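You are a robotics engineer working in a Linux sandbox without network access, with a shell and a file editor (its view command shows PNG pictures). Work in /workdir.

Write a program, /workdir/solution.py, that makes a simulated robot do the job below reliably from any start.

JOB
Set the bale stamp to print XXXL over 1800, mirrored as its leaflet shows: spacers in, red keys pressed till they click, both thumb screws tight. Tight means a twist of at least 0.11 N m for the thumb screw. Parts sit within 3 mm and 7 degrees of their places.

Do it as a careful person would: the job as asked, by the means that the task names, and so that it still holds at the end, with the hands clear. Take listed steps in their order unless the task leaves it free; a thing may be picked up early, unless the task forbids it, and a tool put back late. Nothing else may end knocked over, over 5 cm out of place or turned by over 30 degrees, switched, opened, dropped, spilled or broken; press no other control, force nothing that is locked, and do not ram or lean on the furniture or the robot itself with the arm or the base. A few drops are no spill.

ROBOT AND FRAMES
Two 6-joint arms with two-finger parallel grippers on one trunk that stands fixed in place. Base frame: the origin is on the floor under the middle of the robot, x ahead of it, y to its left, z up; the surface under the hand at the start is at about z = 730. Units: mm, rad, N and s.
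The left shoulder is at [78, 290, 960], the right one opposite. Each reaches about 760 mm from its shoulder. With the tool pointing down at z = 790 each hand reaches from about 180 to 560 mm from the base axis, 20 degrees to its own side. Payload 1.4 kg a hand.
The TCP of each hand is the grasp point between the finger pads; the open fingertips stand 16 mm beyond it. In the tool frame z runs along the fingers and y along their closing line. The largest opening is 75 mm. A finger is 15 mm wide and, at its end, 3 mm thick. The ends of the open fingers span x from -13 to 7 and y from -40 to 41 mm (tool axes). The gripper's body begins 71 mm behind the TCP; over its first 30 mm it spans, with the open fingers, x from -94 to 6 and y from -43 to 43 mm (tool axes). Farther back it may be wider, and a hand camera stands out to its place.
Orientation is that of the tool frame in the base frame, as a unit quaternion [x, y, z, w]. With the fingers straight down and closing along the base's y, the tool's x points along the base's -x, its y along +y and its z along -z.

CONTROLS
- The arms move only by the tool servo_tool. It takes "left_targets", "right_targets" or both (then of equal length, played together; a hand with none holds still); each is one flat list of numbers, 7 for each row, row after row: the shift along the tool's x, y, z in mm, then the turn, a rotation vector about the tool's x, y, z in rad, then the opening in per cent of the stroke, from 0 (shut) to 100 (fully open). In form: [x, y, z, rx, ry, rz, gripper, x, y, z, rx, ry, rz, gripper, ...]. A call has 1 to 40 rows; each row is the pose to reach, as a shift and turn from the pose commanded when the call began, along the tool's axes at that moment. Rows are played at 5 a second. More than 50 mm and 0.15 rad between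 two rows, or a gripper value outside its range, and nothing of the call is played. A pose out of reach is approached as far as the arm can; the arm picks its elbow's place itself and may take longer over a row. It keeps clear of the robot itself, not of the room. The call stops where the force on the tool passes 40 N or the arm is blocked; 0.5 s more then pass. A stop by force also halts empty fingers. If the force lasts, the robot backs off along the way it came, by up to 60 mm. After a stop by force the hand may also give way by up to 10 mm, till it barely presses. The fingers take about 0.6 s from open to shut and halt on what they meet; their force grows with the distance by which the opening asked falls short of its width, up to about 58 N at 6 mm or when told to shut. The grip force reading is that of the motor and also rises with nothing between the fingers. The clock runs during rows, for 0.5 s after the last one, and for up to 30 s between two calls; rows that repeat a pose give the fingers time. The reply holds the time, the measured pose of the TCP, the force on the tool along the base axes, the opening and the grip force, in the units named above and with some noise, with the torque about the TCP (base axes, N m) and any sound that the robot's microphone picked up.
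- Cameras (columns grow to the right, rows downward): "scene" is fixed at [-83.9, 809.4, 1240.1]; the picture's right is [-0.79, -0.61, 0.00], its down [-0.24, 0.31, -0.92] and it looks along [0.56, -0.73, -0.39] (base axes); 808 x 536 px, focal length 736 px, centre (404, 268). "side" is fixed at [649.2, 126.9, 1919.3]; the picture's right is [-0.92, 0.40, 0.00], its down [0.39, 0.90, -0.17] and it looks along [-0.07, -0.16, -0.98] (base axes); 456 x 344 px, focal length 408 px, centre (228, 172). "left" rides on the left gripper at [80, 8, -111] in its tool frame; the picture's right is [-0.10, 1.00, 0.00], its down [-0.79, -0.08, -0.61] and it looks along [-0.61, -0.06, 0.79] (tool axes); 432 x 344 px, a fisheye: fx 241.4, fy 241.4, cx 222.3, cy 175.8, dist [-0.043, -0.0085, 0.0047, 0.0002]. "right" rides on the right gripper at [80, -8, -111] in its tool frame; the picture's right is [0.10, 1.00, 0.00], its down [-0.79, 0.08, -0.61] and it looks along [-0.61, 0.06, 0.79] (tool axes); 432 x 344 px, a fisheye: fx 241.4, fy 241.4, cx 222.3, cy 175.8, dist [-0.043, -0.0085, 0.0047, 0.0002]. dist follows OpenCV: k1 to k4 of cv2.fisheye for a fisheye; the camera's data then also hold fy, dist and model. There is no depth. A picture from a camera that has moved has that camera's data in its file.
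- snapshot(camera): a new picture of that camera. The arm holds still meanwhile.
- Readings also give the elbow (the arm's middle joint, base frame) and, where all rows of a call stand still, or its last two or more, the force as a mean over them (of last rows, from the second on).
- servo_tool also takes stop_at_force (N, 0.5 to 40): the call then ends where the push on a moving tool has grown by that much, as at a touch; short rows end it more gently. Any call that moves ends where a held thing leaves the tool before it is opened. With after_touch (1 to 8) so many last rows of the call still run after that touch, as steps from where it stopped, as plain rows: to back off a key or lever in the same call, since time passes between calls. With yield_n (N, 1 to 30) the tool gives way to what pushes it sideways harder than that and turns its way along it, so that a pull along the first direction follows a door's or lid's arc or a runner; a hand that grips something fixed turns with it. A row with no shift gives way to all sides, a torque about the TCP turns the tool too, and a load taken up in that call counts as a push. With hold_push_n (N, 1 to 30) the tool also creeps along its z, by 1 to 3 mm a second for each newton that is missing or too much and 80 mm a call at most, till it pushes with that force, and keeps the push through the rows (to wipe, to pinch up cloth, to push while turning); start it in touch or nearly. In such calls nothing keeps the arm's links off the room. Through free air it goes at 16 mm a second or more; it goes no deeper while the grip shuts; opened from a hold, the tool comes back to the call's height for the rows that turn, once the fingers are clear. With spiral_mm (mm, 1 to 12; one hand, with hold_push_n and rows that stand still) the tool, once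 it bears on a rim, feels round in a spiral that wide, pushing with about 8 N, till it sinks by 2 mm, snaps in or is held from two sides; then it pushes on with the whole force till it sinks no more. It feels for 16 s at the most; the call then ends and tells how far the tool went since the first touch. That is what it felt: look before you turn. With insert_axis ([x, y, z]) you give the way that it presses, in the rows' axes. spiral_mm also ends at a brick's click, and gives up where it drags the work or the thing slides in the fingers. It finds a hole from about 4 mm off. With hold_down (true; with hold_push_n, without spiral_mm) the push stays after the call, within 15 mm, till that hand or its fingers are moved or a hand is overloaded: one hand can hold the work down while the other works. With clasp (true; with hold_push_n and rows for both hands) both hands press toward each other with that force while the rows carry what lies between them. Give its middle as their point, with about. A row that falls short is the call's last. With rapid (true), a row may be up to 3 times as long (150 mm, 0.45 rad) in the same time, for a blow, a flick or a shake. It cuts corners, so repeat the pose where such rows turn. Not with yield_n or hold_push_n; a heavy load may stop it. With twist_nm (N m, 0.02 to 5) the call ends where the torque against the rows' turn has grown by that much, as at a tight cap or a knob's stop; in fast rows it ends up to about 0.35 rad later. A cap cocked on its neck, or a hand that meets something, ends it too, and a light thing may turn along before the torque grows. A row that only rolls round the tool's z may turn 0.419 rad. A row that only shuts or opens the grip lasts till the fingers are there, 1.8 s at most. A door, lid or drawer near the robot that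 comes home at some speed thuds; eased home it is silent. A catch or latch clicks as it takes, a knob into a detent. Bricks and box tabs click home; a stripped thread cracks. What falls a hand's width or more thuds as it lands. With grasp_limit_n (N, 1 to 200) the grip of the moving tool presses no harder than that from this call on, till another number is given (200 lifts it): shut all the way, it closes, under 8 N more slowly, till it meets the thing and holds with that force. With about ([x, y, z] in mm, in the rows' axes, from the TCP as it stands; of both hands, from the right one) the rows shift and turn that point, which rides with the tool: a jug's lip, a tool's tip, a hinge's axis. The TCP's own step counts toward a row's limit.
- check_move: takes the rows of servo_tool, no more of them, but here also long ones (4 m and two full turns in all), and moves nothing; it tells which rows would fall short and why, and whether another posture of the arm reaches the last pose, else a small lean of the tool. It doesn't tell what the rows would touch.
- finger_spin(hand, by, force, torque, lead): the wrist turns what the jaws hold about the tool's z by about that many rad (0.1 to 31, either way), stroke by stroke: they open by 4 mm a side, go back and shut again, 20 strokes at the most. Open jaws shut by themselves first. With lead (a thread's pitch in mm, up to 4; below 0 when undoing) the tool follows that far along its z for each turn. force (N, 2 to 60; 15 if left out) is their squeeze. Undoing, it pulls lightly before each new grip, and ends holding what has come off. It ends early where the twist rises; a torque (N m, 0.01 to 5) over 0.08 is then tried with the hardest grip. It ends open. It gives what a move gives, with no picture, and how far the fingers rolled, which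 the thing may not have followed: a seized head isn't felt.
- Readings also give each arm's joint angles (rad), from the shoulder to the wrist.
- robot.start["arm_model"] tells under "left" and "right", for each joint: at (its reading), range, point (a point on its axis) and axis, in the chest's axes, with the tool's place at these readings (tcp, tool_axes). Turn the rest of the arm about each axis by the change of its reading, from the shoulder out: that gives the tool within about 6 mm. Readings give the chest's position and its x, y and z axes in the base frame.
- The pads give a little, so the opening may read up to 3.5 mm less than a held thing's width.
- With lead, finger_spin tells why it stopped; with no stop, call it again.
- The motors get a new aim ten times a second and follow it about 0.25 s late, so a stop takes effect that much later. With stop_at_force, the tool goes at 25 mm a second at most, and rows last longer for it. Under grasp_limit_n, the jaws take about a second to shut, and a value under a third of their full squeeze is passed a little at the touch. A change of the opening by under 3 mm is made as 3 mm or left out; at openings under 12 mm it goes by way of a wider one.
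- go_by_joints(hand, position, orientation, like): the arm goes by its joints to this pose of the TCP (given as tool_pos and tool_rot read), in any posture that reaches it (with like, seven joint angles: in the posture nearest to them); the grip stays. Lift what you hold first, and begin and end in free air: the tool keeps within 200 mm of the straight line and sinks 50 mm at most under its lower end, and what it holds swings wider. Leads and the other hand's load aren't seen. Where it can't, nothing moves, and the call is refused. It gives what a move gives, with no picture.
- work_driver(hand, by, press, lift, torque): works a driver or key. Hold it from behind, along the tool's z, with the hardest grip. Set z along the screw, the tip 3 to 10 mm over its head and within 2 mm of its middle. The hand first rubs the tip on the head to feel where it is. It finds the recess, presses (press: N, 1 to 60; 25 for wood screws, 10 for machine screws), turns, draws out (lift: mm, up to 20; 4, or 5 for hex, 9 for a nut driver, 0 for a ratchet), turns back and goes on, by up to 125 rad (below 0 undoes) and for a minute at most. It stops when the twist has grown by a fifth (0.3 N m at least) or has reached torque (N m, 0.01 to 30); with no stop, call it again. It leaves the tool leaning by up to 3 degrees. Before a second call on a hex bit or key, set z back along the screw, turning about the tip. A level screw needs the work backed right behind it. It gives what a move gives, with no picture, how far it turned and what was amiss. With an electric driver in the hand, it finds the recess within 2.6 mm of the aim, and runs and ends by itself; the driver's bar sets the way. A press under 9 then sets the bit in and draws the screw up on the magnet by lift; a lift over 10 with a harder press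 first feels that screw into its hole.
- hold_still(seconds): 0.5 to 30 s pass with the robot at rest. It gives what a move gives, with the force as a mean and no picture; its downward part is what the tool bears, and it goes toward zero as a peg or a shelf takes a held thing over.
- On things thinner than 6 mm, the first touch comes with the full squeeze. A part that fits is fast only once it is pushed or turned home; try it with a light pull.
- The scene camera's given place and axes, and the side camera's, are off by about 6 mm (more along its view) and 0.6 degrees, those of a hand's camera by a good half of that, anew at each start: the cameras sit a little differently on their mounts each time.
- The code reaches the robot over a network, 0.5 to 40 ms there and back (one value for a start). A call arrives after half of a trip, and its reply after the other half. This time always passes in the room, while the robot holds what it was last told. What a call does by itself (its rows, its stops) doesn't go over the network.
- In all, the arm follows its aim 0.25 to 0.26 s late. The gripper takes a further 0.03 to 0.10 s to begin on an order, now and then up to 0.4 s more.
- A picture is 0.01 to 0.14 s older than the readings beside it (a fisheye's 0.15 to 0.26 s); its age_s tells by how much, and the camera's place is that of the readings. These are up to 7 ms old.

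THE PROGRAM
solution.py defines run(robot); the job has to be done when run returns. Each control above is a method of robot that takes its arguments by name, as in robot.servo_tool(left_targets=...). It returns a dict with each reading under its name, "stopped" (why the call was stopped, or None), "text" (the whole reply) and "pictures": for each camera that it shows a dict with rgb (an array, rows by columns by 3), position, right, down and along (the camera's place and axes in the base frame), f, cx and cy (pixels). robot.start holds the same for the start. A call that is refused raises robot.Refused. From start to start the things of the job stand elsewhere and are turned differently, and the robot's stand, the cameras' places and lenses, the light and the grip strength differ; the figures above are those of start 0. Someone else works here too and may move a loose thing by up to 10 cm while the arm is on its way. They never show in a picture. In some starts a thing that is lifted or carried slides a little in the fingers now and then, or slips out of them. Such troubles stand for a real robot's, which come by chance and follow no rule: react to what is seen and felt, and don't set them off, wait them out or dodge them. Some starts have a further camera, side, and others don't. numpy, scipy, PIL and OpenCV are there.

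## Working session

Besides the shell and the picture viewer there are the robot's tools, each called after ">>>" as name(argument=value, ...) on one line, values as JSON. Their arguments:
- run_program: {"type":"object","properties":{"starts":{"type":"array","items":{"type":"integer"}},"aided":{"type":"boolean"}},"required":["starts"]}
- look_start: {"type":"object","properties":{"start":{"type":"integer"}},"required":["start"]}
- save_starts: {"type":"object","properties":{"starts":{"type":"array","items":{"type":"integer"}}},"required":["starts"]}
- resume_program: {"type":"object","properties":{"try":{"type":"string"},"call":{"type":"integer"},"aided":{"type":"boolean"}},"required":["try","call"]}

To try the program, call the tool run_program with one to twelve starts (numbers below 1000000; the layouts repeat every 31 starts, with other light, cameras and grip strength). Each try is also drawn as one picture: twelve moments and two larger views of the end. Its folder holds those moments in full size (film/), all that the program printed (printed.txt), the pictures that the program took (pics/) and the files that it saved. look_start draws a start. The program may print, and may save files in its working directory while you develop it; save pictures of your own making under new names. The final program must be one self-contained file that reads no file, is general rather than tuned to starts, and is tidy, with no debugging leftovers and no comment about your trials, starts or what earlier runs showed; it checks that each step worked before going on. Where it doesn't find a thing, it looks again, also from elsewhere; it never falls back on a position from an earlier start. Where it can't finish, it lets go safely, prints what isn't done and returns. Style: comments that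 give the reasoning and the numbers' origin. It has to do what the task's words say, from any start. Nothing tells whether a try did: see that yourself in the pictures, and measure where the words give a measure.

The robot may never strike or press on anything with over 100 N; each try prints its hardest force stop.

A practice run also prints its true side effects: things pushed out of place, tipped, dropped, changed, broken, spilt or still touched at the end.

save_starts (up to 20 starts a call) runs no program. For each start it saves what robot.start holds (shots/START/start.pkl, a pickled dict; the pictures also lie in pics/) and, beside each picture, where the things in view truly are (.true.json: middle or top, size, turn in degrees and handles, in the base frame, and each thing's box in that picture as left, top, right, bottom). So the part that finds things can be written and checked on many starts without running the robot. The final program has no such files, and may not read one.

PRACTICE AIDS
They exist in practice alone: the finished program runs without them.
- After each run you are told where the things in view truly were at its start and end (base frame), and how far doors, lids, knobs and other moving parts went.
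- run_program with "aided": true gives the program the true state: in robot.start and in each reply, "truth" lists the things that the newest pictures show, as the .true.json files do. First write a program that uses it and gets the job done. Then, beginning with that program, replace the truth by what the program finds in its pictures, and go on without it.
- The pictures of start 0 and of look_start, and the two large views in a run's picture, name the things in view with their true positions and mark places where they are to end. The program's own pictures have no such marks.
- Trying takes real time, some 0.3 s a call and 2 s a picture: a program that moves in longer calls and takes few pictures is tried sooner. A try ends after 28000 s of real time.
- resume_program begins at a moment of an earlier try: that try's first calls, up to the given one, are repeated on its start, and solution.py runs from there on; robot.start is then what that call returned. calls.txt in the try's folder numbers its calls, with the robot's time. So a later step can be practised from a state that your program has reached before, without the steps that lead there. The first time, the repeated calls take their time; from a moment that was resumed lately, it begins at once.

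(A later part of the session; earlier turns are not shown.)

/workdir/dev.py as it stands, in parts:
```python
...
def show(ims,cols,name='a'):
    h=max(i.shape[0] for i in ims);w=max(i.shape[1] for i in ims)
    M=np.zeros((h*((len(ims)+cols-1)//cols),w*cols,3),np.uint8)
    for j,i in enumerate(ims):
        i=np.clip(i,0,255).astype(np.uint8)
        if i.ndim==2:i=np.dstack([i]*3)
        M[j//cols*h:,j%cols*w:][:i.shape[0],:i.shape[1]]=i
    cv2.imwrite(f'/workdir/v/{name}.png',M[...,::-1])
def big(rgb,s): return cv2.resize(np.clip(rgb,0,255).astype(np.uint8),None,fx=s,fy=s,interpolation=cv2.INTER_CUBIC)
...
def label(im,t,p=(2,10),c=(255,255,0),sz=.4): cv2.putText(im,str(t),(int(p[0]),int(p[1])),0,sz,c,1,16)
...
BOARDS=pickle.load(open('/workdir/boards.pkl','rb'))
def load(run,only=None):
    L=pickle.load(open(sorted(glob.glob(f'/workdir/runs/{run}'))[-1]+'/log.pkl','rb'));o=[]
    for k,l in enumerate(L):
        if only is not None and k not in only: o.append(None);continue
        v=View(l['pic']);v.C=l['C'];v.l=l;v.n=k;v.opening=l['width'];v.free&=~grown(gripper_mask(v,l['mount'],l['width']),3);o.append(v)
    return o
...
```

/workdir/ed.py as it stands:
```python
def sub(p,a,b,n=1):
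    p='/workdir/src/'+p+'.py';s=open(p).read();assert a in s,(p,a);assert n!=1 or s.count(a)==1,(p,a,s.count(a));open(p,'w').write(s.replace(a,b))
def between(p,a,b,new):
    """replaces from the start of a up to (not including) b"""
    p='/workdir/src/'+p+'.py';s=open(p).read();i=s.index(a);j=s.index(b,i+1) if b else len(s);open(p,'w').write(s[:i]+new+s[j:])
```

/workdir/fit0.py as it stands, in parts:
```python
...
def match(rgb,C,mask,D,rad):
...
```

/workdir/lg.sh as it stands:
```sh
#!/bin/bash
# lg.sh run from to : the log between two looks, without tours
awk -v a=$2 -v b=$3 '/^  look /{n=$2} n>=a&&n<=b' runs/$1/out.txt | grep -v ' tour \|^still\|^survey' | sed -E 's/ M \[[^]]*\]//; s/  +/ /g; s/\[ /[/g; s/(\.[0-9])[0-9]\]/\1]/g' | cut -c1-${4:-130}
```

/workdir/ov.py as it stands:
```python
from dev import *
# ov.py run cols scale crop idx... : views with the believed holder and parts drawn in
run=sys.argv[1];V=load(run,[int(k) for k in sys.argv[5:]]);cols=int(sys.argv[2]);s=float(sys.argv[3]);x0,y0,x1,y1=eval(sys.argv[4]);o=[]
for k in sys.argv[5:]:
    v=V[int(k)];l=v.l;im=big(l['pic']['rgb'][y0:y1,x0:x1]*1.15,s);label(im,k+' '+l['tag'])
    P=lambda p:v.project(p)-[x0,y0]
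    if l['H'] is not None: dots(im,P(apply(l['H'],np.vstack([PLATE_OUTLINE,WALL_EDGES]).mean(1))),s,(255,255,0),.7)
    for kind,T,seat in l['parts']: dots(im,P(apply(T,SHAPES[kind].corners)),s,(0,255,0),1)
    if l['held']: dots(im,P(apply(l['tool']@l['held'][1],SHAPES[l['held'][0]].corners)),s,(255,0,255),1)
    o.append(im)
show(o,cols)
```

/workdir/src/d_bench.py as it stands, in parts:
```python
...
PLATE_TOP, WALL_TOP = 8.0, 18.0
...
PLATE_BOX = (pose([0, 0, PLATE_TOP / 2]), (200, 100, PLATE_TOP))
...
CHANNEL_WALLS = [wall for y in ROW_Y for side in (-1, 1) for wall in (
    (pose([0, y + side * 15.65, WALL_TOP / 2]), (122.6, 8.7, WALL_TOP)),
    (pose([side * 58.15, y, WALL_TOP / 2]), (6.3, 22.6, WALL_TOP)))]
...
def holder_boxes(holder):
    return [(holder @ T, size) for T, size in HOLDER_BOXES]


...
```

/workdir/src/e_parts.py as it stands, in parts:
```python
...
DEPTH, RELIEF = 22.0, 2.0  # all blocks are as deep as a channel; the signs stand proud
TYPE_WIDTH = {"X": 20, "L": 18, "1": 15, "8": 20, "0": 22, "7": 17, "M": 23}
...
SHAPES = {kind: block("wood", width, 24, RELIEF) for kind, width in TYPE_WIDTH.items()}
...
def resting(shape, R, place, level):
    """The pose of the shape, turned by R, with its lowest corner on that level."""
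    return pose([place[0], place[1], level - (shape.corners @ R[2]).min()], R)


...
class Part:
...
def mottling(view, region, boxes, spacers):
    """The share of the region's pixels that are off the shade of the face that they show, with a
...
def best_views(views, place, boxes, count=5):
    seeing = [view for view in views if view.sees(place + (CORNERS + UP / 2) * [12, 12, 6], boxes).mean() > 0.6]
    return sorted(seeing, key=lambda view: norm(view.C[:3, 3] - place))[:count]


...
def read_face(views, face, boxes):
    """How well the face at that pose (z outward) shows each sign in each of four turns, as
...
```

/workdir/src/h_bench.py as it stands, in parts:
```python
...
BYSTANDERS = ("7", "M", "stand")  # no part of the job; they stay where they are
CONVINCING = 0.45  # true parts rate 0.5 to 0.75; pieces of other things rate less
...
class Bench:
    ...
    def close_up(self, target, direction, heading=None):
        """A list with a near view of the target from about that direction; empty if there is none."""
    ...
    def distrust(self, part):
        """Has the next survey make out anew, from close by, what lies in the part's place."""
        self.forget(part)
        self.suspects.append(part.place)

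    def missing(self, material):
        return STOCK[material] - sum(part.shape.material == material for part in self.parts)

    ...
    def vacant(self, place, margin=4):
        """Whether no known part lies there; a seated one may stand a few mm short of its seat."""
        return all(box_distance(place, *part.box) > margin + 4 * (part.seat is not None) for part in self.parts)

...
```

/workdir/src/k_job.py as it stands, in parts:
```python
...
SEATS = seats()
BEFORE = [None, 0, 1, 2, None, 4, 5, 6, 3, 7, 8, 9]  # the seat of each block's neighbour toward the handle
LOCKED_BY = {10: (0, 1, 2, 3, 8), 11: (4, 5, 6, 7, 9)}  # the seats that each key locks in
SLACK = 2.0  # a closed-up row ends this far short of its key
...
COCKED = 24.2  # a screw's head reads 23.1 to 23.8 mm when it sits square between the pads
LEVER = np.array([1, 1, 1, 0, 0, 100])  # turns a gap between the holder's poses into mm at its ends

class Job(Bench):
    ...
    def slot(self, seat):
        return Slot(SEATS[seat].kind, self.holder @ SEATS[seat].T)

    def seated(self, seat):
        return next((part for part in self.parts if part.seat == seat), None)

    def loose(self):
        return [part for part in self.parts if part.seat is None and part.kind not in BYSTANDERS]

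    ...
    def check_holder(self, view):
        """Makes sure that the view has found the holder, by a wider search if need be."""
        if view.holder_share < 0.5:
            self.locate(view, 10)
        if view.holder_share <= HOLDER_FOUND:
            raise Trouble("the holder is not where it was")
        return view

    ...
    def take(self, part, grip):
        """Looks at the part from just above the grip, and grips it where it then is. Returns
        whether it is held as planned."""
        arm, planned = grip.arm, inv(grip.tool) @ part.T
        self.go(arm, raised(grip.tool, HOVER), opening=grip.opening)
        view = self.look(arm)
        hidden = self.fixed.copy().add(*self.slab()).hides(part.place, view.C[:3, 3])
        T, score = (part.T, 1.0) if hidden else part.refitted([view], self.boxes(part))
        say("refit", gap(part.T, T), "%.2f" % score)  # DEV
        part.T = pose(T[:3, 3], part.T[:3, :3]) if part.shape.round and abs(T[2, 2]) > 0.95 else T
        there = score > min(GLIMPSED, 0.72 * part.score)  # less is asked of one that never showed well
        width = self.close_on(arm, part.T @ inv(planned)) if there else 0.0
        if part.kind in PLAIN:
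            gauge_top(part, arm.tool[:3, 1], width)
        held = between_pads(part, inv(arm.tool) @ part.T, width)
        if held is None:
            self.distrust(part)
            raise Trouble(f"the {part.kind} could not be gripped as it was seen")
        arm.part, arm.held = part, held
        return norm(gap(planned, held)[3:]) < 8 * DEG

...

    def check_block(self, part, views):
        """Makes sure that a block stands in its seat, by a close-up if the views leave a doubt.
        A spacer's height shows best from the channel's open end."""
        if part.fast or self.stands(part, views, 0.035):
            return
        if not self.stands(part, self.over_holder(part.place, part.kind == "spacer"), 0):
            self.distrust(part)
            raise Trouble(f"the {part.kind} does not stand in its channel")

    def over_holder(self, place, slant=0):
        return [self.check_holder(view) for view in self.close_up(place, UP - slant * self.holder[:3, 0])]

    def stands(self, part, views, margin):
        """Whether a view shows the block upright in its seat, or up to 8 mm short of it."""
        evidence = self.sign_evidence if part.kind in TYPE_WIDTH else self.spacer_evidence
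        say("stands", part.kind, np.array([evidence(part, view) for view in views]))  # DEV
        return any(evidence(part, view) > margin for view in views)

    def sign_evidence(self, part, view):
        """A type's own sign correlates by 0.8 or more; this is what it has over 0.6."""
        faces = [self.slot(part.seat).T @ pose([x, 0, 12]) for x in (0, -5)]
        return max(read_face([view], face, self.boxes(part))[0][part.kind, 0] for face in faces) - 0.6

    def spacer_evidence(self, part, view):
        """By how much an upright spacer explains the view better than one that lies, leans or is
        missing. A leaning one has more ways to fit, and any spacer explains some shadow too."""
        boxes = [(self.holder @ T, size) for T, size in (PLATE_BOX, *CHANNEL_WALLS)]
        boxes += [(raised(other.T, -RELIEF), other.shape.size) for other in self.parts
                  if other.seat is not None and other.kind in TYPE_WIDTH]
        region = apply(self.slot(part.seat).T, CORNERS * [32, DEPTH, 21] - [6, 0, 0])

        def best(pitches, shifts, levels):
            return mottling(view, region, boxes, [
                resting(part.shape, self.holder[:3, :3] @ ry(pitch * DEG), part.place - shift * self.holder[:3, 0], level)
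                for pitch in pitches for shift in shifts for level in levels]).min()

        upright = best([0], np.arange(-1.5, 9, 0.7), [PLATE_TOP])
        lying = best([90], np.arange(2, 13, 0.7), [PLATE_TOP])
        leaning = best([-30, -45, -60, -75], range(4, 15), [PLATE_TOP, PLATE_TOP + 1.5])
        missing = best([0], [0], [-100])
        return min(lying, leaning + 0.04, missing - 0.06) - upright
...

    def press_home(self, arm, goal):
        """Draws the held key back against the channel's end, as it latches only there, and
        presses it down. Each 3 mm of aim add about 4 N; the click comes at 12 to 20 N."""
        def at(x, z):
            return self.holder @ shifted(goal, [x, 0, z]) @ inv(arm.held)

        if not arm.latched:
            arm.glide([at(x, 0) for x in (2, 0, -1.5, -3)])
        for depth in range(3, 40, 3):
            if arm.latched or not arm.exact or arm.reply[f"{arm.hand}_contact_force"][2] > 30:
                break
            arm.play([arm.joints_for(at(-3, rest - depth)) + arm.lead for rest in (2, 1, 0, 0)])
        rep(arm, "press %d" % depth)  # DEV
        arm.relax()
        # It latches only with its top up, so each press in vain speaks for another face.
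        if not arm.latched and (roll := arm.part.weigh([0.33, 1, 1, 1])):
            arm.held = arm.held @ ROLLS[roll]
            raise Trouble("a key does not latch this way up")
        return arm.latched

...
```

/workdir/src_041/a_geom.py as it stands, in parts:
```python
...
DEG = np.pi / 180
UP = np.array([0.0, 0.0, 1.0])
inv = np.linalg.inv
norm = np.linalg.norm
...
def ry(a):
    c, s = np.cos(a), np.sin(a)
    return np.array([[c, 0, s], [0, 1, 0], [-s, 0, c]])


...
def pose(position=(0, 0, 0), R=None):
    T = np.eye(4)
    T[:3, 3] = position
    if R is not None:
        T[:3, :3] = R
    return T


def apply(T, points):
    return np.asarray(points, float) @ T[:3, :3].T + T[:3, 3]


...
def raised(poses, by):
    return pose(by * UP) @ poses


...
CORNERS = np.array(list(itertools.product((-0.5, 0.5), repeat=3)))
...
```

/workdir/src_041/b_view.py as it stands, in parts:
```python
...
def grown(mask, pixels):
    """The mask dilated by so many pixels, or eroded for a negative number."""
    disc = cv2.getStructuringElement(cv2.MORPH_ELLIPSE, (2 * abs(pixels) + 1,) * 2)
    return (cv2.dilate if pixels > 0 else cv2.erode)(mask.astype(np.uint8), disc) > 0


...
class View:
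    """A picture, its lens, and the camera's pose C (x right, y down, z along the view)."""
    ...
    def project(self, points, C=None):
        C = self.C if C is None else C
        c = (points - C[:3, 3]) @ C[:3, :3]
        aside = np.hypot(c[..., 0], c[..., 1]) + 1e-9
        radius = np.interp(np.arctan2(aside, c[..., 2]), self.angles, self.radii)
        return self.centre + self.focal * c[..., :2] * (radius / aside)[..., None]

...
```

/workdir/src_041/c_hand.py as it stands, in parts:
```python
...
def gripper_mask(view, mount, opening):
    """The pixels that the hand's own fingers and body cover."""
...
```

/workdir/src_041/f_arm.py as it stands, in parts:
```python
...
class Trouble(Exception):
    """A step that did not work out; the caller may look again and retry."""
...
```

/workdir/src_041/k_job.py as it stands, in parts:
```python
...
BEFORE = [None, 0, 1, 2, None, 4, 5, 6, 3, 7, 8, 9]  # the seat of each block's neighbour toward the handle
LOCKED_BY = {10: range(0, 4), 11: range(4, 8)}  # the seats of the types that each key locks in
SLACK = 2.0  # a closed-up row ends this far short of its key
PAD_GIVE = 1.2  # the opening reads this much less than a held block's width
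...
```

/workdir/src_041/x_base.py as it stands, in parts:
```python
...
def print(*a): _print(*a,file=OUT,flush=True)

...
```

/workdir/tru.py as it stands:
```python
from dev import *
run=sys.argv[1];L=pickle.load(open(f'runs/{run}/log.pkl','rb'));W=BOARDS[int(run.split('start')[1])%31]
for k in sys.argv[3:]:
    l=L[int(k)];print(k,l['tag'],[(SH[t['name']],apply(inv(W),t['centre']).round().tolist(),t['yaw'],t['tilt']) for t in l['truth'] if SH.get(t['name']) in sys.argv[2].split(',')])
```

```bash
cd /workdir && ./lg.sh 042_start106 69 72 140; ./lg.sh 042_start106 88 94 140; ./lg.sh 042_start106 108 116 140; grep '^survey' runs/042_start106/out.txt | sed -n '3,12p' | sed -E 's/(M|7|stand|screw)\^?\([^)]*\)[0-9.]+ //g'; python tru.py 042_start106 spacer 70 91 92 93 94 114 115 116
```

```text
 look 69 l set_block [-1.56 0.01 0. ] 0.81 0.62 [-0.53 60.08 -0.1] 
stands spacer [0.0]
step at call 230
 look 70 l over_holder [0.22 -0.32 -0.1] 0.73 0.70 [-0.77 60.3 -0.1] 
stands X [0.3]
stands X [0.3]
stands X [0.3]
stands L [0.3]
stands spacer [0.0]
transfer key [35.48 -39.84 10.7] [0. 0. 1.] left 0.23 True tilt 0 [-48.46 88.2 18.7] [0. 0. 1.]
 look 71 l take [0.14 -0.91 0.0] 0.71 0.63 [-0.65 59.45 0.5 ] 
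refit [0.26 -0.04 0. 0. 0. 0.0] 0.73
 shut l 668.4 at [36.23 -41.76 31.0] F [-0.1, -0.5, 2.6] w 21.1
EVENT 672.8 stopped in row 19 (left hand): the held thing left the tool; the commanded pose is now the measured one None
TROUBLE a part slipped out of the fingers 
step at call 237
gone? key [35.74 -39.88 10.7] 0.0 1.0
 land l look_from h12 off [0.3 -0.8 -3.4] lag [4 2 1 4 12 8] [1.6, 0.2, 0.2] [0.12 0.7 1.19 1.05 1.42 -0.6]
gone? key [35.74 -39.88 10.7] 0.0 1.0
 look 88 l carry [0.1 0.05 0.5] 0.89 0.70 [-0.75 60.52 0.1] 
in hand [-1.00 0.56 0.6]
 in [-12.39 0.98 14.8] l 805.2 at [-65.46 89.26 57.8] F [-2.2, -0.3, 1.0] w 20.8
 slid [2.64 0.8 14.2] 3 -2.0 l 806.9 at [-50.41 89.1 57.1] F [-1.7, 2.4, 0.3] w 20.8
 down [2.44 -0.91 0.7] l 809.3 at [-50.57 87.59 43.6] F [-2.1, 0.9, 7.1] w 20.8
EVENT 816.2 None snap
 press 15 l 816.2 at [-55.15 87.71 41.2] F [-2.1, 1.0, 15.3] w 20.8
 look 89 l set_block [0.04 0.33 0.6] 0.88 0.59 [-0.58 60.43 0.0] 
step at call 301
transfer key [8.8 -22.56 7. ] [0.92 0.39 0. ] right 1.74 False tilt 38 [70. -75. 12.2] [-0.19 -0.19 0.9]
 look 90 r take [-0.44 -0.23 1.3] 0.52 0.70 [0.11 60.09 -0.1] 
refit [-0.48 -0.23 0. -0. 0. 0.0] 0.74
 shut r 841.4 at [14.82 -20.03 23.2] F [-1.9, -1.3, 0.2] w 20.8
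 look 91 r carry [-0.3 1.45 0.7] 0.82 0.73 [-0.21 60.14 -0.0] 
in hand [-0.75 0.55 0.5]
 down r 854.8 at [80.28 -64.3 25.5] F [-0.7, -0.1, 0.2] w 20.8
 look 92 r release [0.21 1.63 0.4] 0.85 0.79 [-0.27 60.13 -0.0] 
put [3.1 2.89 0. -0. 0. 0.0] 0.72
step at call 314
 look 93 r over_holder [-0.33 0.16 0.8] 0.83 0.67 [-0.35 60.22 -0.1] 
stands 1 [0.3]
stands 8 [0.3]
stands 0 [0.3]
stands 0 [0.3]
stands spacer [0.0]
 look 94 l over_holder [-0.53 0.63 0.5] 0.74 0.71 [-0.54 60.22 -0.1] 
stands spacer [-0.0]
TROUBLE the spacer does not stand in its channel 
step at call 319
 look 108 l survey [0.19 -0.14 -0.6] 0.80 0.00 [-0.19 60.14 -0.1] STALE
 look 109 r survey [-0.13 -0.08 0.7] 0.82 0.66 [-0.05 60.51 -0.1] STALE
step at call 352
transfer spacer [-32.28 32.01 18.5 ] [0. 0. 1.] left 1.26 False tilt 0 [0. -25. 10.5] [0. 0. 1.]
 look 110 l take [-0.65 -0.67 -0. ] 0.78 0.55 [-0.17 60.27 -0.0] 
refit [-4.08 -0.66 0. 0. 0. -0.0] 0.40
 shut l 1020.1 at [-36.78 32.54 37.7] F [0.1, 0.3, 4.8] w 20.8
 look 111 l carry [-0.52 -0.14 0.4] 0.82 0.66 [-0.18 60.09 -0.1] 
in hand [-5.00 0.14 0.5]
 down l 1028.1 at [-3.87 -21.26 34.6] F [-0.2, -0.3, 0.8] w 20.8
 look 112 l release [-0.76 -0.11 0.5] 0.83 0.65 [-0.21 60.06 -0.2 ] 
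put [0.93 -0.35 0. 0. -0. 0.0] 0.65
step at call 364
transfer spacer [0.33 -24.97 10.5 ] [0. 0. 1.] left 0.29 True tilt 0 [-32.3 32.17 18.5 ] [0. 0. 1.]
 look 113 l take [-0.34 0.47 0.2] 0.84 0.70 [-0.16 60.05 -0.1] 
refit [0.03 -0.11 0. 0. -0. 0.0] 0.67
 shut l 1042.4 at [0.29 -24.64 28.5] F [1.2, 0.3, 3.7] w 21.1
 look 114 l carry [-0.77 -0.09 0.3] 0.75 0.60 [-0.01 60.21 -0.0] 
in hand [-0.75 0.55 0.5]
 in [-7.19 0.22 2.7] l 1050.4 at [-40.17 32.4 39.6] F [0.4, -0.6, 0.4] w 21.1
 slid [2.5 -0.22 1.7] 3 0.0 l 1052.1 at [-30.51 32.04 38.6] F [-1.5, 0.3, 0.2] w 21.1
 down [1.1 0.11 -0.4] l 1053.2 at [-31.95 32.35 36.4] F [-0.4, 0.0, 5.1] w 21.1
 look 115 l set_block [-0.37 -0.41 0.0] 0.81 0.58 [-0.15 60.35 -0.0] 
stands spacer [-0.0]
 look 116 l over_holder [-0.1 0.61 0.5] 0.78 0.67 [-0.62 60.21 -0.1] 
stands spacer [-0.0]
TROUBLE the spacer does not stand in its channel 
step at call 380
survey key(60,157)0.77 key^(9,-23)0.80 seated [0, 1, 2, 3, 4, 5, 6, 7, 8, 9]
survey key(73,-72)0.72 spacer(-32,32)0.57 seated [0, 1, 2, 3, 4, 5, 6, 7, 8, 10]
survey key(73,-72)0.72 seated [0, 1, 2, 3, 4, 5, 6, 7, 8, 10]
survey key(73,-72)0.72 seated [0, 1, 2, 3, 4, 5, 6, 7, 8, 10]
survey key(73,-72)0.72 seated [0, 1, 2, 3, 4, 5, 6, 7, 8, 10]
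survey key(73,-72)0.72 spacer(-32,32)0.60 seated [0, 1, 2, 3, 4, 5, 6, 7, 8, 10]
survey spacer(65,-26)0.54 key^(60,-100)0.67 seated [0, 1, 2, 3, 4, 5, 6, 7, 8, 10]
survey spacer(-0,-99)0.53 key^(60,-100)0.67 seated [0, 1, 2, 3, 4, 5, 6, 7, 8, 10]
survey spacer(-244,-50)0.65 key^(60,-100)0.67 seated [0, 1, 2, 3, 4, 5, 6, 7, 8, 10]
survey spacer(-244,-49)0.65 key^(60,-100)0.67 seated [0, 1, 2, 3, 4, 5, 6, 7, 8, 10]
70 over_holder []
91 carry []
92 release []
93 over_holder []
94 over_holder []
114 carry []
115 set_block []
116 over_holder []
```

```bash
cd /workdir && python ov.py 042_start106 4 0.8 0,0,432,250 91 92 93 94 113 114 115 116
```

```text
(no output)
```

View /workdir/v/a.png

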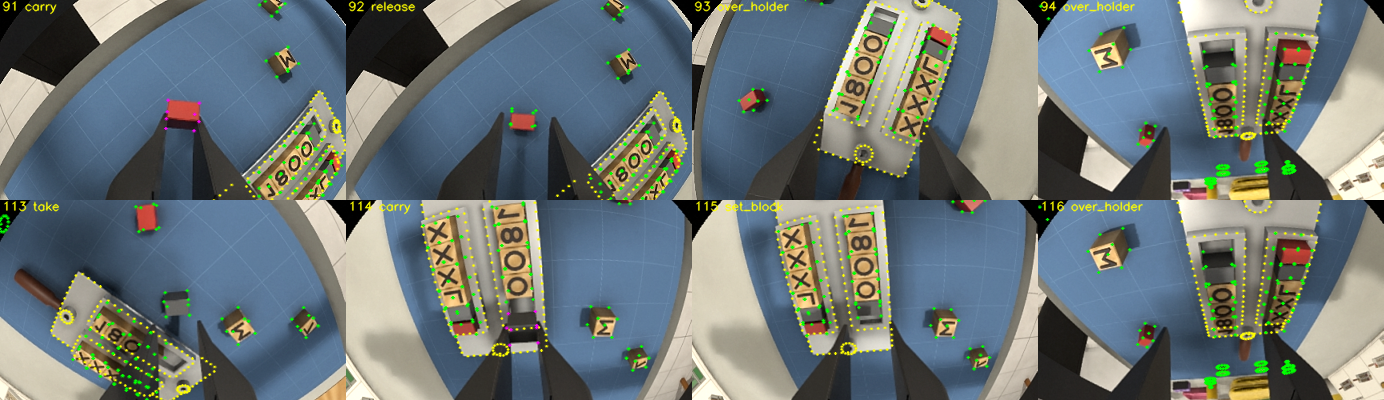

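```bash
cd /workdir && grep '^stands spacer' runs/042_*/out.txt | sed 's/runs.042_start//; s/.out.txt:stands spacer//' | tr '\n' ' '; echo; ./lg.sh 042_start106 229 233 130;  ./lg.sh 042_start106 252 253 130;  ./lg.sh 042_start106 271 272 130; grep -h EVENT runs/042_start106/out.txt | cut -c1-110
```

```text
106 [-0.07] 106 [0.04] 106 [0.04] 106 [0.05] 106 [0.04] 106 [0.01] 106 [-0.02] 106 [-0.06] 106 [-0.01] 44 [-0.06] 44 [0.05] 44 [0.02] 44 [0.05] 44 [0.02] 44 [0.04] 44 [0.1] 66 [-0.] 66 [0.05] 66 [-0.13] 66 [0.11] 66 [0.1] 66 [0.1] 97 [-0.] 97 [0.07] 97 [-0.11] 97 [0.1] 97 [0.09] 97 [0.11] 
 look 229 l take [0.12 -0.54 0.3] 0.83 0.57 [-0.16 60.3 -0.0] 
refit [1.26 -1.2 0. 0. 0. -0.1] 0.41
 shut l 1972.5 at [-31.79 31.59 36.2] F [1.3, 0.6, 2.7] w 21.4
 land l carry h12 off [-2.3 4. 0.8] lag [1 -2 -10 6 27 9] [1.3, 1.4, 3.6] [0.33 0.5 1.97 0.64 1.55 1.1]
 look 230 l carry [-2.48 1.61 0.3] 0.81 0.05 [-0.16 60.3 -0.0] 
in hand [-1.25 0.25 0.3]
EVENT 1981.2 stopped in row 12 (left hand): the force on the tool passed its limit at 40 N (the readings are from after the stop);
 land l put_down h25 off [-7. 4.5 21. ] lag [-10 -55 -26 75 35 -5] [1.5, 1.0, 5.7] [0.32 0.52 1.98 0.61 1.55 1.1]
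 down l 1981.2 at [-8.36 -19.1 50.6] F [1.5, 1.0, 5.7] w 21.1
TROUBLE the spacer came down on something 
step at call 628
 look 231 l carry [0.55 -0.15 0.7] 0.81 0.03 [-0.16 60.3 -0.0] STALE
in hand [0.75 0.44 0.5]
 land l put_down h25 off [-4.9 -5.1 14.5] lag [5 -30 -16 80 18 10] [-2.4, -3.9, 33.5] [0.72 0.68 1.74 0.72 1.54 -0.8]
 down l 1993.9 at [66.22 -30.11 43.7] F [-2.4, -3.9, 33.5] w 21.1
 look 232 l release [0.63 0.27 0.5 ] 0.85 0.08 [-0.16 60.3 -0.0] STALE
put [-2.73 4.08 0. -0. -0. 0.0] 0.32
TROUBLE the spacer did not come to rest as it was put down 
step at call 637
 look 252 l take [-0.82 0.33 0.2] 0.68 0.35 [38.89 -13.34 -35.6 ] 
refit [-0.36 0.12 0. 0. -0. 0.0] 0.65
 shut l 2171.4 at [101.51 53.87 27.7] F [-3.2, 0.7, 2.3] w 21.1
 look 253 l carry [-0.85 -0.66 -0.0] 0.85 0.39 [39.24 -13.04 -35.8] 
in hand [-0.25 0.51 0.5]
TROUBLE the holder is not where it was 
step at call 691
 look 271 l carry [-0.43 -0.13 0.2] 0.85 0.40 [37.37 -15.49 -36.0] 
in hand [-0.25 0.52 0.5]
 land l set_block h25 off [-1.4 -5. 9.8] lag [-7 -22 -11 58 -9 -10] [1.5, 5.0, 27.2] [0.27 0.52 1.98 0.62 1.52 1.2]
 in [-3.82 -5.13 11.8] l 2330.3 at [-16.76 -16.77 48.3] F [1.5, 5.0, 27.2] w 21.1
stands 0 []
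 look 272 r over_holder [0.31 0.61 0.5] 0.82 0.25 [37.37 -15.52 -36.0] 
TROUBLE the holder is not where it was 
step at call 738
EVENT 206.4 stopped in row 23 (left hand): the held thing left the tool; the commanded pose is now the measure
EVENT 672.8 stopped in row 19 (left hand): the held thing left the tool; the commanded pose is now the measure
EVENT 816.2 None snap
EVENT 1981.2 stopped in row 12 (left hand): the force on the tool passed its limit at 40 N (the readings are f
EVENT 2656.2 stopped in row 12 (left hand): the held thing left the tool; the commanded pose is now the measur
```

```bash
cd /workdir && python ov.py 042_start106 4 1.5 100,0,330,190 94 229 230 231 232 252 253 272
```

```text
(no output)
```

View /workdir/v/a.png

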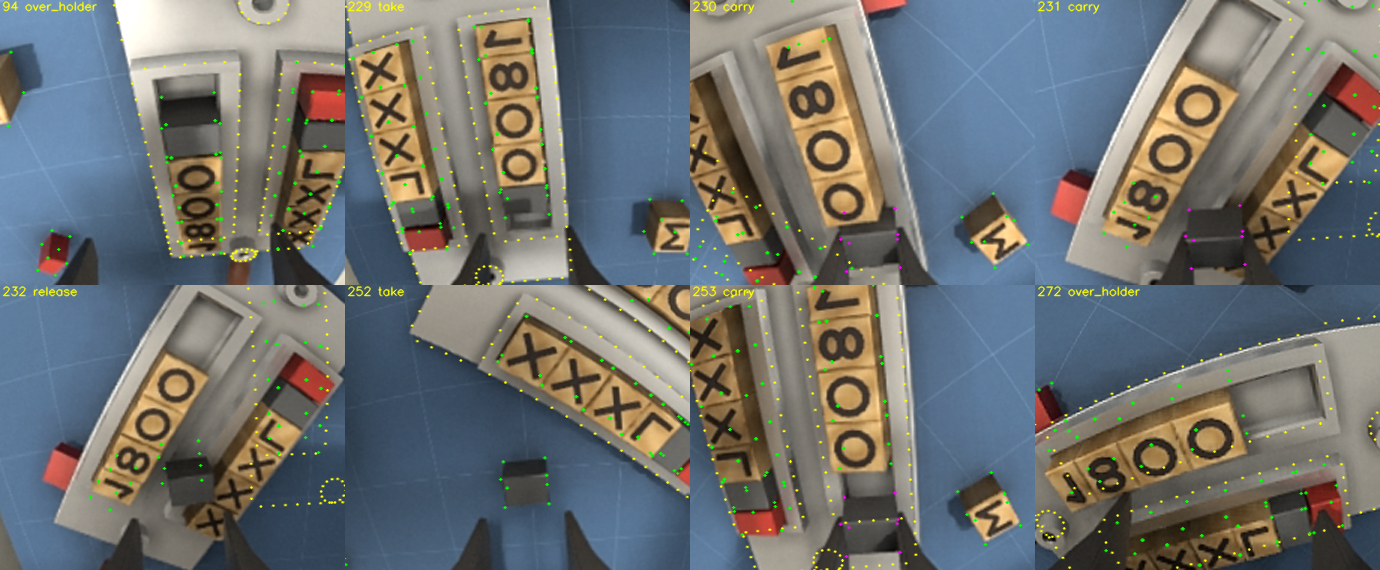

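```bash
cd /workdir && python - <<'E'
from ed import *
sub('k_job','''LOCKED_BY = {10: (0, 1, 2, 3, 8), 11: (4, 5, 6, 7, 9)}  # the seats that each key locks in''',
 '''LOCKED_BY = {10: range(0, 4), 11: range(4, 8)}  # the seats of the types that each key locks in
TOPPLED = -1  # stands for the seat of a spacer that lies or leans in its channel''')
sub('k_job','''if part.seat is None and part.kind not in BYSTANDERS]''','''if part.seat in (None, TOPPLED) and part.kind not in BYSTANDERS]''')
sub('k_job','''        T, score = (part.T, 1.0) if hidden else''','''        T, score = (part.T, 1.0) if hidden or part.seat == TOPPLED else''')
sub('k_job','''        arm.part, arm.held = part, held
''','''        arm.part, arm.held, part.seat = part, held, None
''')
between('k_job','    def check_block(self','    def press_home','''    def check_block(self, part, views):
        """Makes sure that a block stands in its seat, by a close-up if the views leave a doubt.
        A spacer's height shows best from the channel's open end."""
        if part.fast or self.stands(part, views, 0.035):
            return
        if not self.stands(part, self.over_holder(part.place, part.kind == "spacer"), 0.01):
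            self.distrust(part)
            raise Trouble(f"the {part.kind} does not seem to stand in its channel")

    def over_holder(self, place, slant=0):
        return [self.check_holder(view) for view in self.close_up(place, UP - slant * self.holder[:3, 0])]

    def stands(self, part, views, margin):
        """Whether the views show a block upright in its seat, or up to 8 mm short of it."""
        if part.kind == "spacer":
            return bool(views) and self.fit_spacer(part.seat, views)[1] > margin
        faces = [self.slot(part.seat).T @ pose([x, 0, 12]) for x in (0, -5)]
        best = max(read_face(views, face, self.boxes(part))[0][part.kind, 0] for face in faces)
        say("stands", part.kind, "%.2f" % best)  # DEV
        return best > 0.6 + margin

    def fit_spacer(self, seat, views):
        """The pose of the spacer that the views show in or near that seat, None if they show
        none, and by how much an upright one explains them better than anything else."""
        home, shape = self.slot(seat).T, SHAPES["spacer"]
        boxes = [(self.holder @ T, size) for T, size in (PLATE_BOX, *CHANNEL_WALLS)]
        boxes += [(raised(part.T, -RELIEF), part.shape.size) for part in self.parts
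                  if part.seat is not None and part.kind in TYPE_WIDTH]
        poses = [resting(shape, home[:3, :3] @ ry(pitch * DEG), apply(home, [-short, 0, 0]), level)
                 for pitch, short, level, _ in SPACER_RESTS]
        region = apply(home, CORNERS * [32, DEPTH, 21] - [6, 0, 0])
        costs = np.mean([mottling(view, region, boxes, poses) for view in views], 0) + SPACER_RESTS[:, 3]
        best, upright = costs.argmin(), SPACER_RESTS[:, 0] == 0
        say("stands spacer", len(views), SPACER_RESTS[best, :3], "%.3f" % (costs[~upright].min() - costs[upright].min()))  # DEV
        return poses[best] if poses[best][2, 3] > 0 else None, costs[~upright].min() - costs[upright].min()

    def find_parts(self, views, visited):
        """Also makes out anew how the spacer rests at the end of each row that is not locked yet,
        as the search for blobs may miss it there or see it askew."""
        near_misses = super().find_parts(views, visited)
        for seat in [BEFORE[key] for key in LOCKED_BY if not self.seated(key)]:
            home = self.slot(seat).T[:3, 3]
            there = [part for part in self.parts if part.kind == "spacer"
                     and norm(part.place - home) < 14 and part.foot < WALL_TOP - 4]
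            seeing = best_views(views, home + 5 * UP, self.boxes(*there))
            if seeing and self.seated(BEFORE[seat]) and (there or self.missing("slate") and self.vacant(home, 2)):
                T, lead = self.fit_spacer(seat, seeing)
                self.parts = [part for part in self.parts if part not in there]
                if T is not None:
                    self.parts.append(Part("spacer", T, CONVINCING))
                    self.parts[-1].seat = seat if lead > 0 else TOPPLED
        return near_misses

    def proofread(self, seats):
        """Reads the types in those seats once more, from right above."""
        types = [self.seated(seat) for seat in seats]
        views = self.over_holder(np.mean([part.place for part in types], 0))
        for part in types:
            self.check_block(part, views)

''')
sub('k_job','''LEVER = np''','''# How a spacer may rest after its row: its pitch in degrees, how far short of its seat, the level
# of its lowest edge, and a handicap. A leaning one has more ways to fit a picture. The last one
# is sunk out of sight for an empty channel, which is favoured as any spacer explains some shadow.
SPACER_RESTS = np.array([*itertools.product([0], np.arange(-1.5, 9, 0.7), [PLATE_TOP], [0]),
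                         *itertools.product([90], np.arange(2, 13, 0.7), [PLATE_TOP], [0]),
                         *itertools.product([-30, -45, -60, -75], range(4, 15), PLATE_TOP + np.r_[0, 1.5], [0.03]),
                         (90, 0, -100, -0.05)])
LEVER = np''')
E
cat > t69.py <<'E'
from dev import *
from multiprocessing import Pool
OUT=[]
def say(*a): OUT.append(' '.join(map(str,a[1:])))
import dev;dev.say=say
def one(d):
    run=d.split('/')[1];L=pickle.load(open(d,'rb'));W=BOARDS[int(run.split('start')[1])%31];o=[];k=0
    for sv,g in itertools.groupby(range(len(L)),lambda k:L[k]['tag'] in('tour','visit','survey')):
        g=list(g)
        if not sv: continue
        l=L[g[-1]];seats={s for _,_,s in l['parts']}
        for seat in(8,9):
            if seat+2 in seats or BEFORE[seat] not in seats: continue
            B=object.__new__(Job);B.holder=l['H'];B.parts=[]
            for kk,T,s in l['parts']: B.parts.append(Part(kk,T,1));B.parts[-1].seat=s
            V=[]
            for k in g:
                v=View(L[k]['pic']);v.C=L[k]['C'];v.free&=~grown(gripper_mask(v,L[k]['mount'],L[k]['width']),2);V.append(v)
            home=B.slot(seat).T[:3,3];lab='missing'
            for k in g:
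                for t in L[k]['truth'] or []:
                    if t['name']=='spacer block' and norm(apply(inv(W),t['centre'])-home)<18: lab='z%d t%d s%.0f'%(t['centre'][2],t['tilt'],-(apply(inv(W),t['centre'])-home)@B.holder[:3,0])
            B.fit_spacer(seat,best_views(V,home+5*UP,[p.box for p in B.parts if p.kind!='spacer']+holder_boxes(B.holder)))
            o.append((run,g[-1],seat,lab,OUT[-1]))
    return o
R=sum(Pool(2).map(one,[d for d in sorted(glob.glob('runs/0[234]*/log.pkl')) if d[5:8] in('025','026','027','028','037','042')]),[])
up=[float(r[4].split()[-1]) for r in R if r[3][:4] in('z758','z759')];print(len(up),np.sort(up)[:8])
mi=[r for r in R if r[3]=='missing' and '-100' in r[4]];print(len(mi),'missing right',np.sort([float(r[4].split()[-1]) for r in mi])[-4:])
for r in R:
    if r not in mi and (r[3][:4] not in('z758','z759') or float(r[4].split()[-1])<.015): print(*r)
E
time python t69.py
```

```text
41 [0.03 0.04 0.05 0.06 0.06 0.06 0.06 0.07]
40 missing right [-0.1  -0.1  -0.08 -0.07]
027_start48 305 8 z762 t29 s2 5 [0.  4.1 8. ] 0.032
027_start48 364 8 z762 t123 s3 5 [  90.    0. -100.] -0.005
027_start48 409 8 z762 t57 s-3 5 [ 0.  -0.8  8. ] 0.041
027_start48 443 8 z762 t54 s3 5 [90.  12.5  8. ] -0.016
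027_start48 457 8 z762 t52 s12 5 [  90.    0. -100.] -0.025
027_start48 471 8 z762 t35 s10 5 [-75.   13.    9.5] -0.019
027_start83 261 9 z760 t90 s6 5 [90.   6.9  8. ] -0.027
027_start83 275 9 z760 t90 s5 5 [90.   5.5  8. ] -0.041
027_start83 289 9 z760 t90 s11 5 [-75.   14.    9.5] -0.030
027_start83 303 9 z760 t90 s11 5 [90.  12.5  8. ] -0.057
027_start83 317 9 z760 t90 s11 5 [  90.    0. -100.] -0.056
037_start48 352 9 z756 t90 s-0 5 [0.  1.3 8. ] 0.006
042_start106 85 8 missing 4 [0.  4.1 8. ] 0.065
042_start106 85 9 missing 5 [0.  0.6 8. ] 0.106
042_start106 109 9 missing 5 [ 0.  -0.1  8. ] 0.090
042_start106 228 9 missing 5 [ 0.  -0.8  8. ] 0.109
real	1m14.120s
user	2m6.158s
sys	0m6.233s
```

```bash
cd /workdir && cat > t70.py <<'E'
from dev import *
o=[]
for run,e,seat in (('027_start48',305,8),('027_start48',364,8),('027_start48',409,8),('027_start48',457,8),('027_start83',317,9),('037_start48',352,9)):
    V=[v for v in load(run,range(e-13,e+1)) if v and v.l['tag'] in('tour','visit')];home=(V[-1].l['H']@SEATS[seat].T)
    for v in best_views(V,home[:3,3]+5*UP,[],4):
        p=(v.project(home[:3,3]).astype(int)-30).clip(0);im=big(v.rgb[p[1]:p[1]+60,p[0]:p[0]+60]*1.2,2.7);label(im,'%s %d'%(run[-2:],v.n));o.append(im)
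show(o,8)
E
python t70.py; ./lg.sh 027_start48 287 289 120
```

```text
 look 287 l take [-0.39 -0.25 0.3] 0.65 0.72 [28.25 28.43 -1.8] 
refit [0. -0.21 0. 0. 0. -0.0] 0.71
 shut l 2500.8 at [-43.51 131.05 32.3] F [-0.5, -0.6, 1.1] w 20.4
 look 288 l carry [-1.11 -0.27 -0.3] 0.77 0.79 [28.17 28.43 -1.9] 
in hand [-0.75 0.50 0.6]
 in [-12.12 0.18 14.5] l 2507.9 at [-39.8 58.91 55. ] F [-1.3, -0.3, 1.3] w 20.4
 slid [3.45 -0.68 11.5 ] 6 -2.0 l 2510.8 at [-24.08 57.59 52.0] F [-0.4, 2.1, 0.8] w 20.4
 down [3.57 -1.74 -1.5] l 2513.1 at [-24.04 56.51 38.9] F [-1.4, 4.3, 7.0] w 20.4
 press 39 l 2531.9 at [-24.23 54.33 29.1] F [-2.7, 16.4, 29.6] w 20.4
 look 289 l carry [-0.25 0.04 0.7] 0.73 0.79 [29.55 28.71 -2.0] 
in hand [0.25 0.60 0.6]
 in [-12.66 -0.18 13.5] l 2539.6 at [-38.68 59.04 53.9] F [-0.3, -0.5, 1.5] w 20.4
 slid [3.26 -0.61 13.1] 3 -2.0 l 2541.3 at [-22.81 58.11 53.5] F [-0.8, -0.7, 1.1] w 20.4
 down [2.64 -1.28 0.1] l 2543.7 at [-23.5 57.41 40.4] F [-1.2, 2.1, 4.0] w 20.4
 press 39 l 2562.5 at [-20.9 55.21 30.8] F [-2.9, 17.0, 30.7] w 20.4
```

View /workdir/v/a.png

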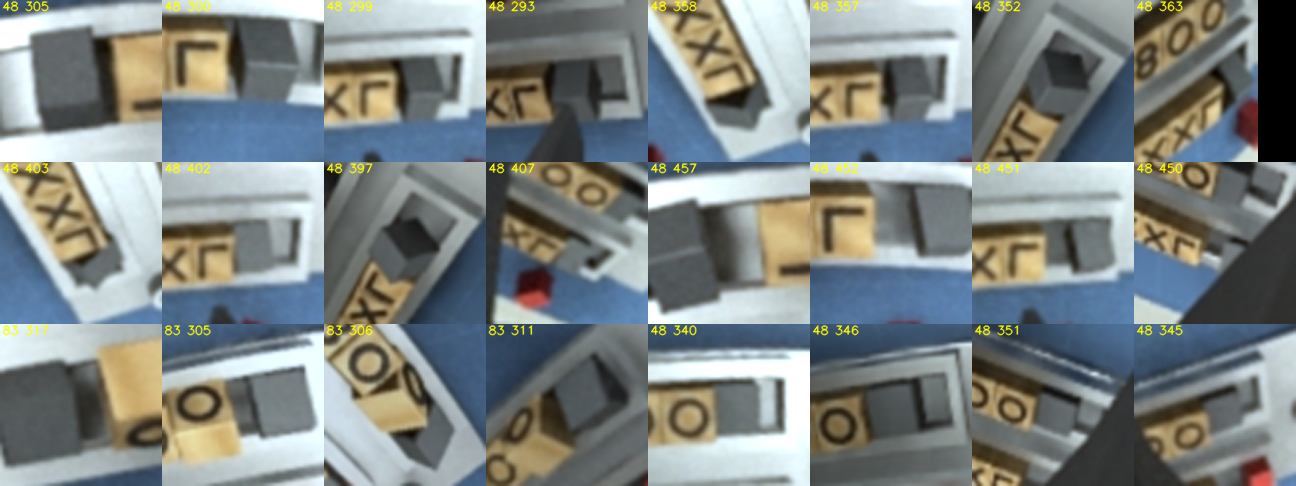

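```bash
cd /workdir && python - <<'E'
import glob,re,numpy as np
ok=[];no=[]
for f in glob.glob('runs/0[234]*/out.txt'):
    if f[5:8] not in('025','026','027','028','037','042'): continue
    snap=False
    for l in open(f):
        if l.startswith('  in '): snap=False
        if l.startswith('EVENT') and 'snap' in l: snap=True
        m=re.match(r'  press (\d+).* F \[([^]]*)\]',l)
        if m:
            F=np.array(eval(m[2]));(ok if snap else no).append((int(m[1]),round(F[2]),round(np.hypot(*F[:2])),f[5:-8].replace('_start','_')))
print(len(ok),sorted(ok)[-14:]);print(sorted(ok,key=lambda r:r[1])[-8:]);print(sorted(ok,key=lambda r:r[2])[-6:]);print(sorted(no))
E
awk '/^transfer key/{n++} n==2' runs/042_start44/out.txt | grep '   T' | sed -E "s/\('(spacer|key)', \[[^]]*, 2[0-9]\.[0-9], [^)]*\)(, )?//g" | cut -c1-170 | head -12
```

```text
89 [(18, 18, 1, '037_90'), (18, 19, 3, '028_83'), (18, 19, 4, '037_89'), (18, 20, 10, '027_53'), (18, 21, 5, '026_50'), (21, 14, 7, '042_97'), (21, 15, 6, '027_47'), (21, 16, 8, '042_66'), (21, 18, 2, '037_77'), (21, 18, 7, '025_47'), (24, 16, 5, '027_46'), (24, 16, 10, '037_79'), (24, 21, 7, '037_78'), (36, 32, 6, '025_31')]
[(15, 19, 0, '026_55'), (18, 19, 4, '037_89'), (18, 19, 3, '028_83'), (18, 20, 10, '027_53'), (24, 21, 7, '037_78'), (18, 21, 5, '026_50'), (15, 22, 2, '037_63'), (36, 32, 6, '025_31')]
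[(21, 14, 7, '042_97'), (21, 18, 7, '025_47'), (21, 16, 8, '042_66'), (24, 16, 10, '037_79'), (18, 20, 10, '027_53'), (15, 17, 10, '037_84')]
[(27, 30, 2, '027_48'), (30, 30, 3, '027_83'), (30, 30, 4, '027_48'), (30, 30, 4, '027_83'), (30, 30, 16, '027_48'), (30, 31, 4, '027_83'), (30, 32, 3, '027_48'), (30, 32, 4, '027_48'), (30, 32, 5, '027_48'), (30, 32, 6, '027_48'), (30, 33, 6, '027_48'), (30, 33, 8, '027_48'), (30, 34, 9, '027_48'), (33, 30, 3, '027_83'), (33, 30, 3, '027_83'), (33, 30, 3, '027_83'), (33, 30, 16, '027_48'), (33, 31, 17, '027_48'), (33, 33, 4, '027_48'), (33, 34, 6, '027_48'), (36, 31, 5, '027_83'), (36, 32, 3, '027_83'), (36, 32, 4, '027_83'), (36, 32, 6, '027_83'), (36, 33, 3, '027_83'), (36, 33, 3, '027_83'), (36, 33, 5, '027_83'), (36, 34, 3, '027_83'), (36, 34, 3, '027_83'), (39, 29, 16, '027_48'), (39, 30, 17, '027_48'), (39, 30, 17, '027_48'), (39, 30, 17, '027_48'), (39, 30, 17, '027_48'), (39, 30, 18, '027_48'), (39, 31, 8, '027_83'), (39, 31, 17, '027_48'), (39, 32, 17, '027_48'), (39, 32, 19, '027_48')]
```

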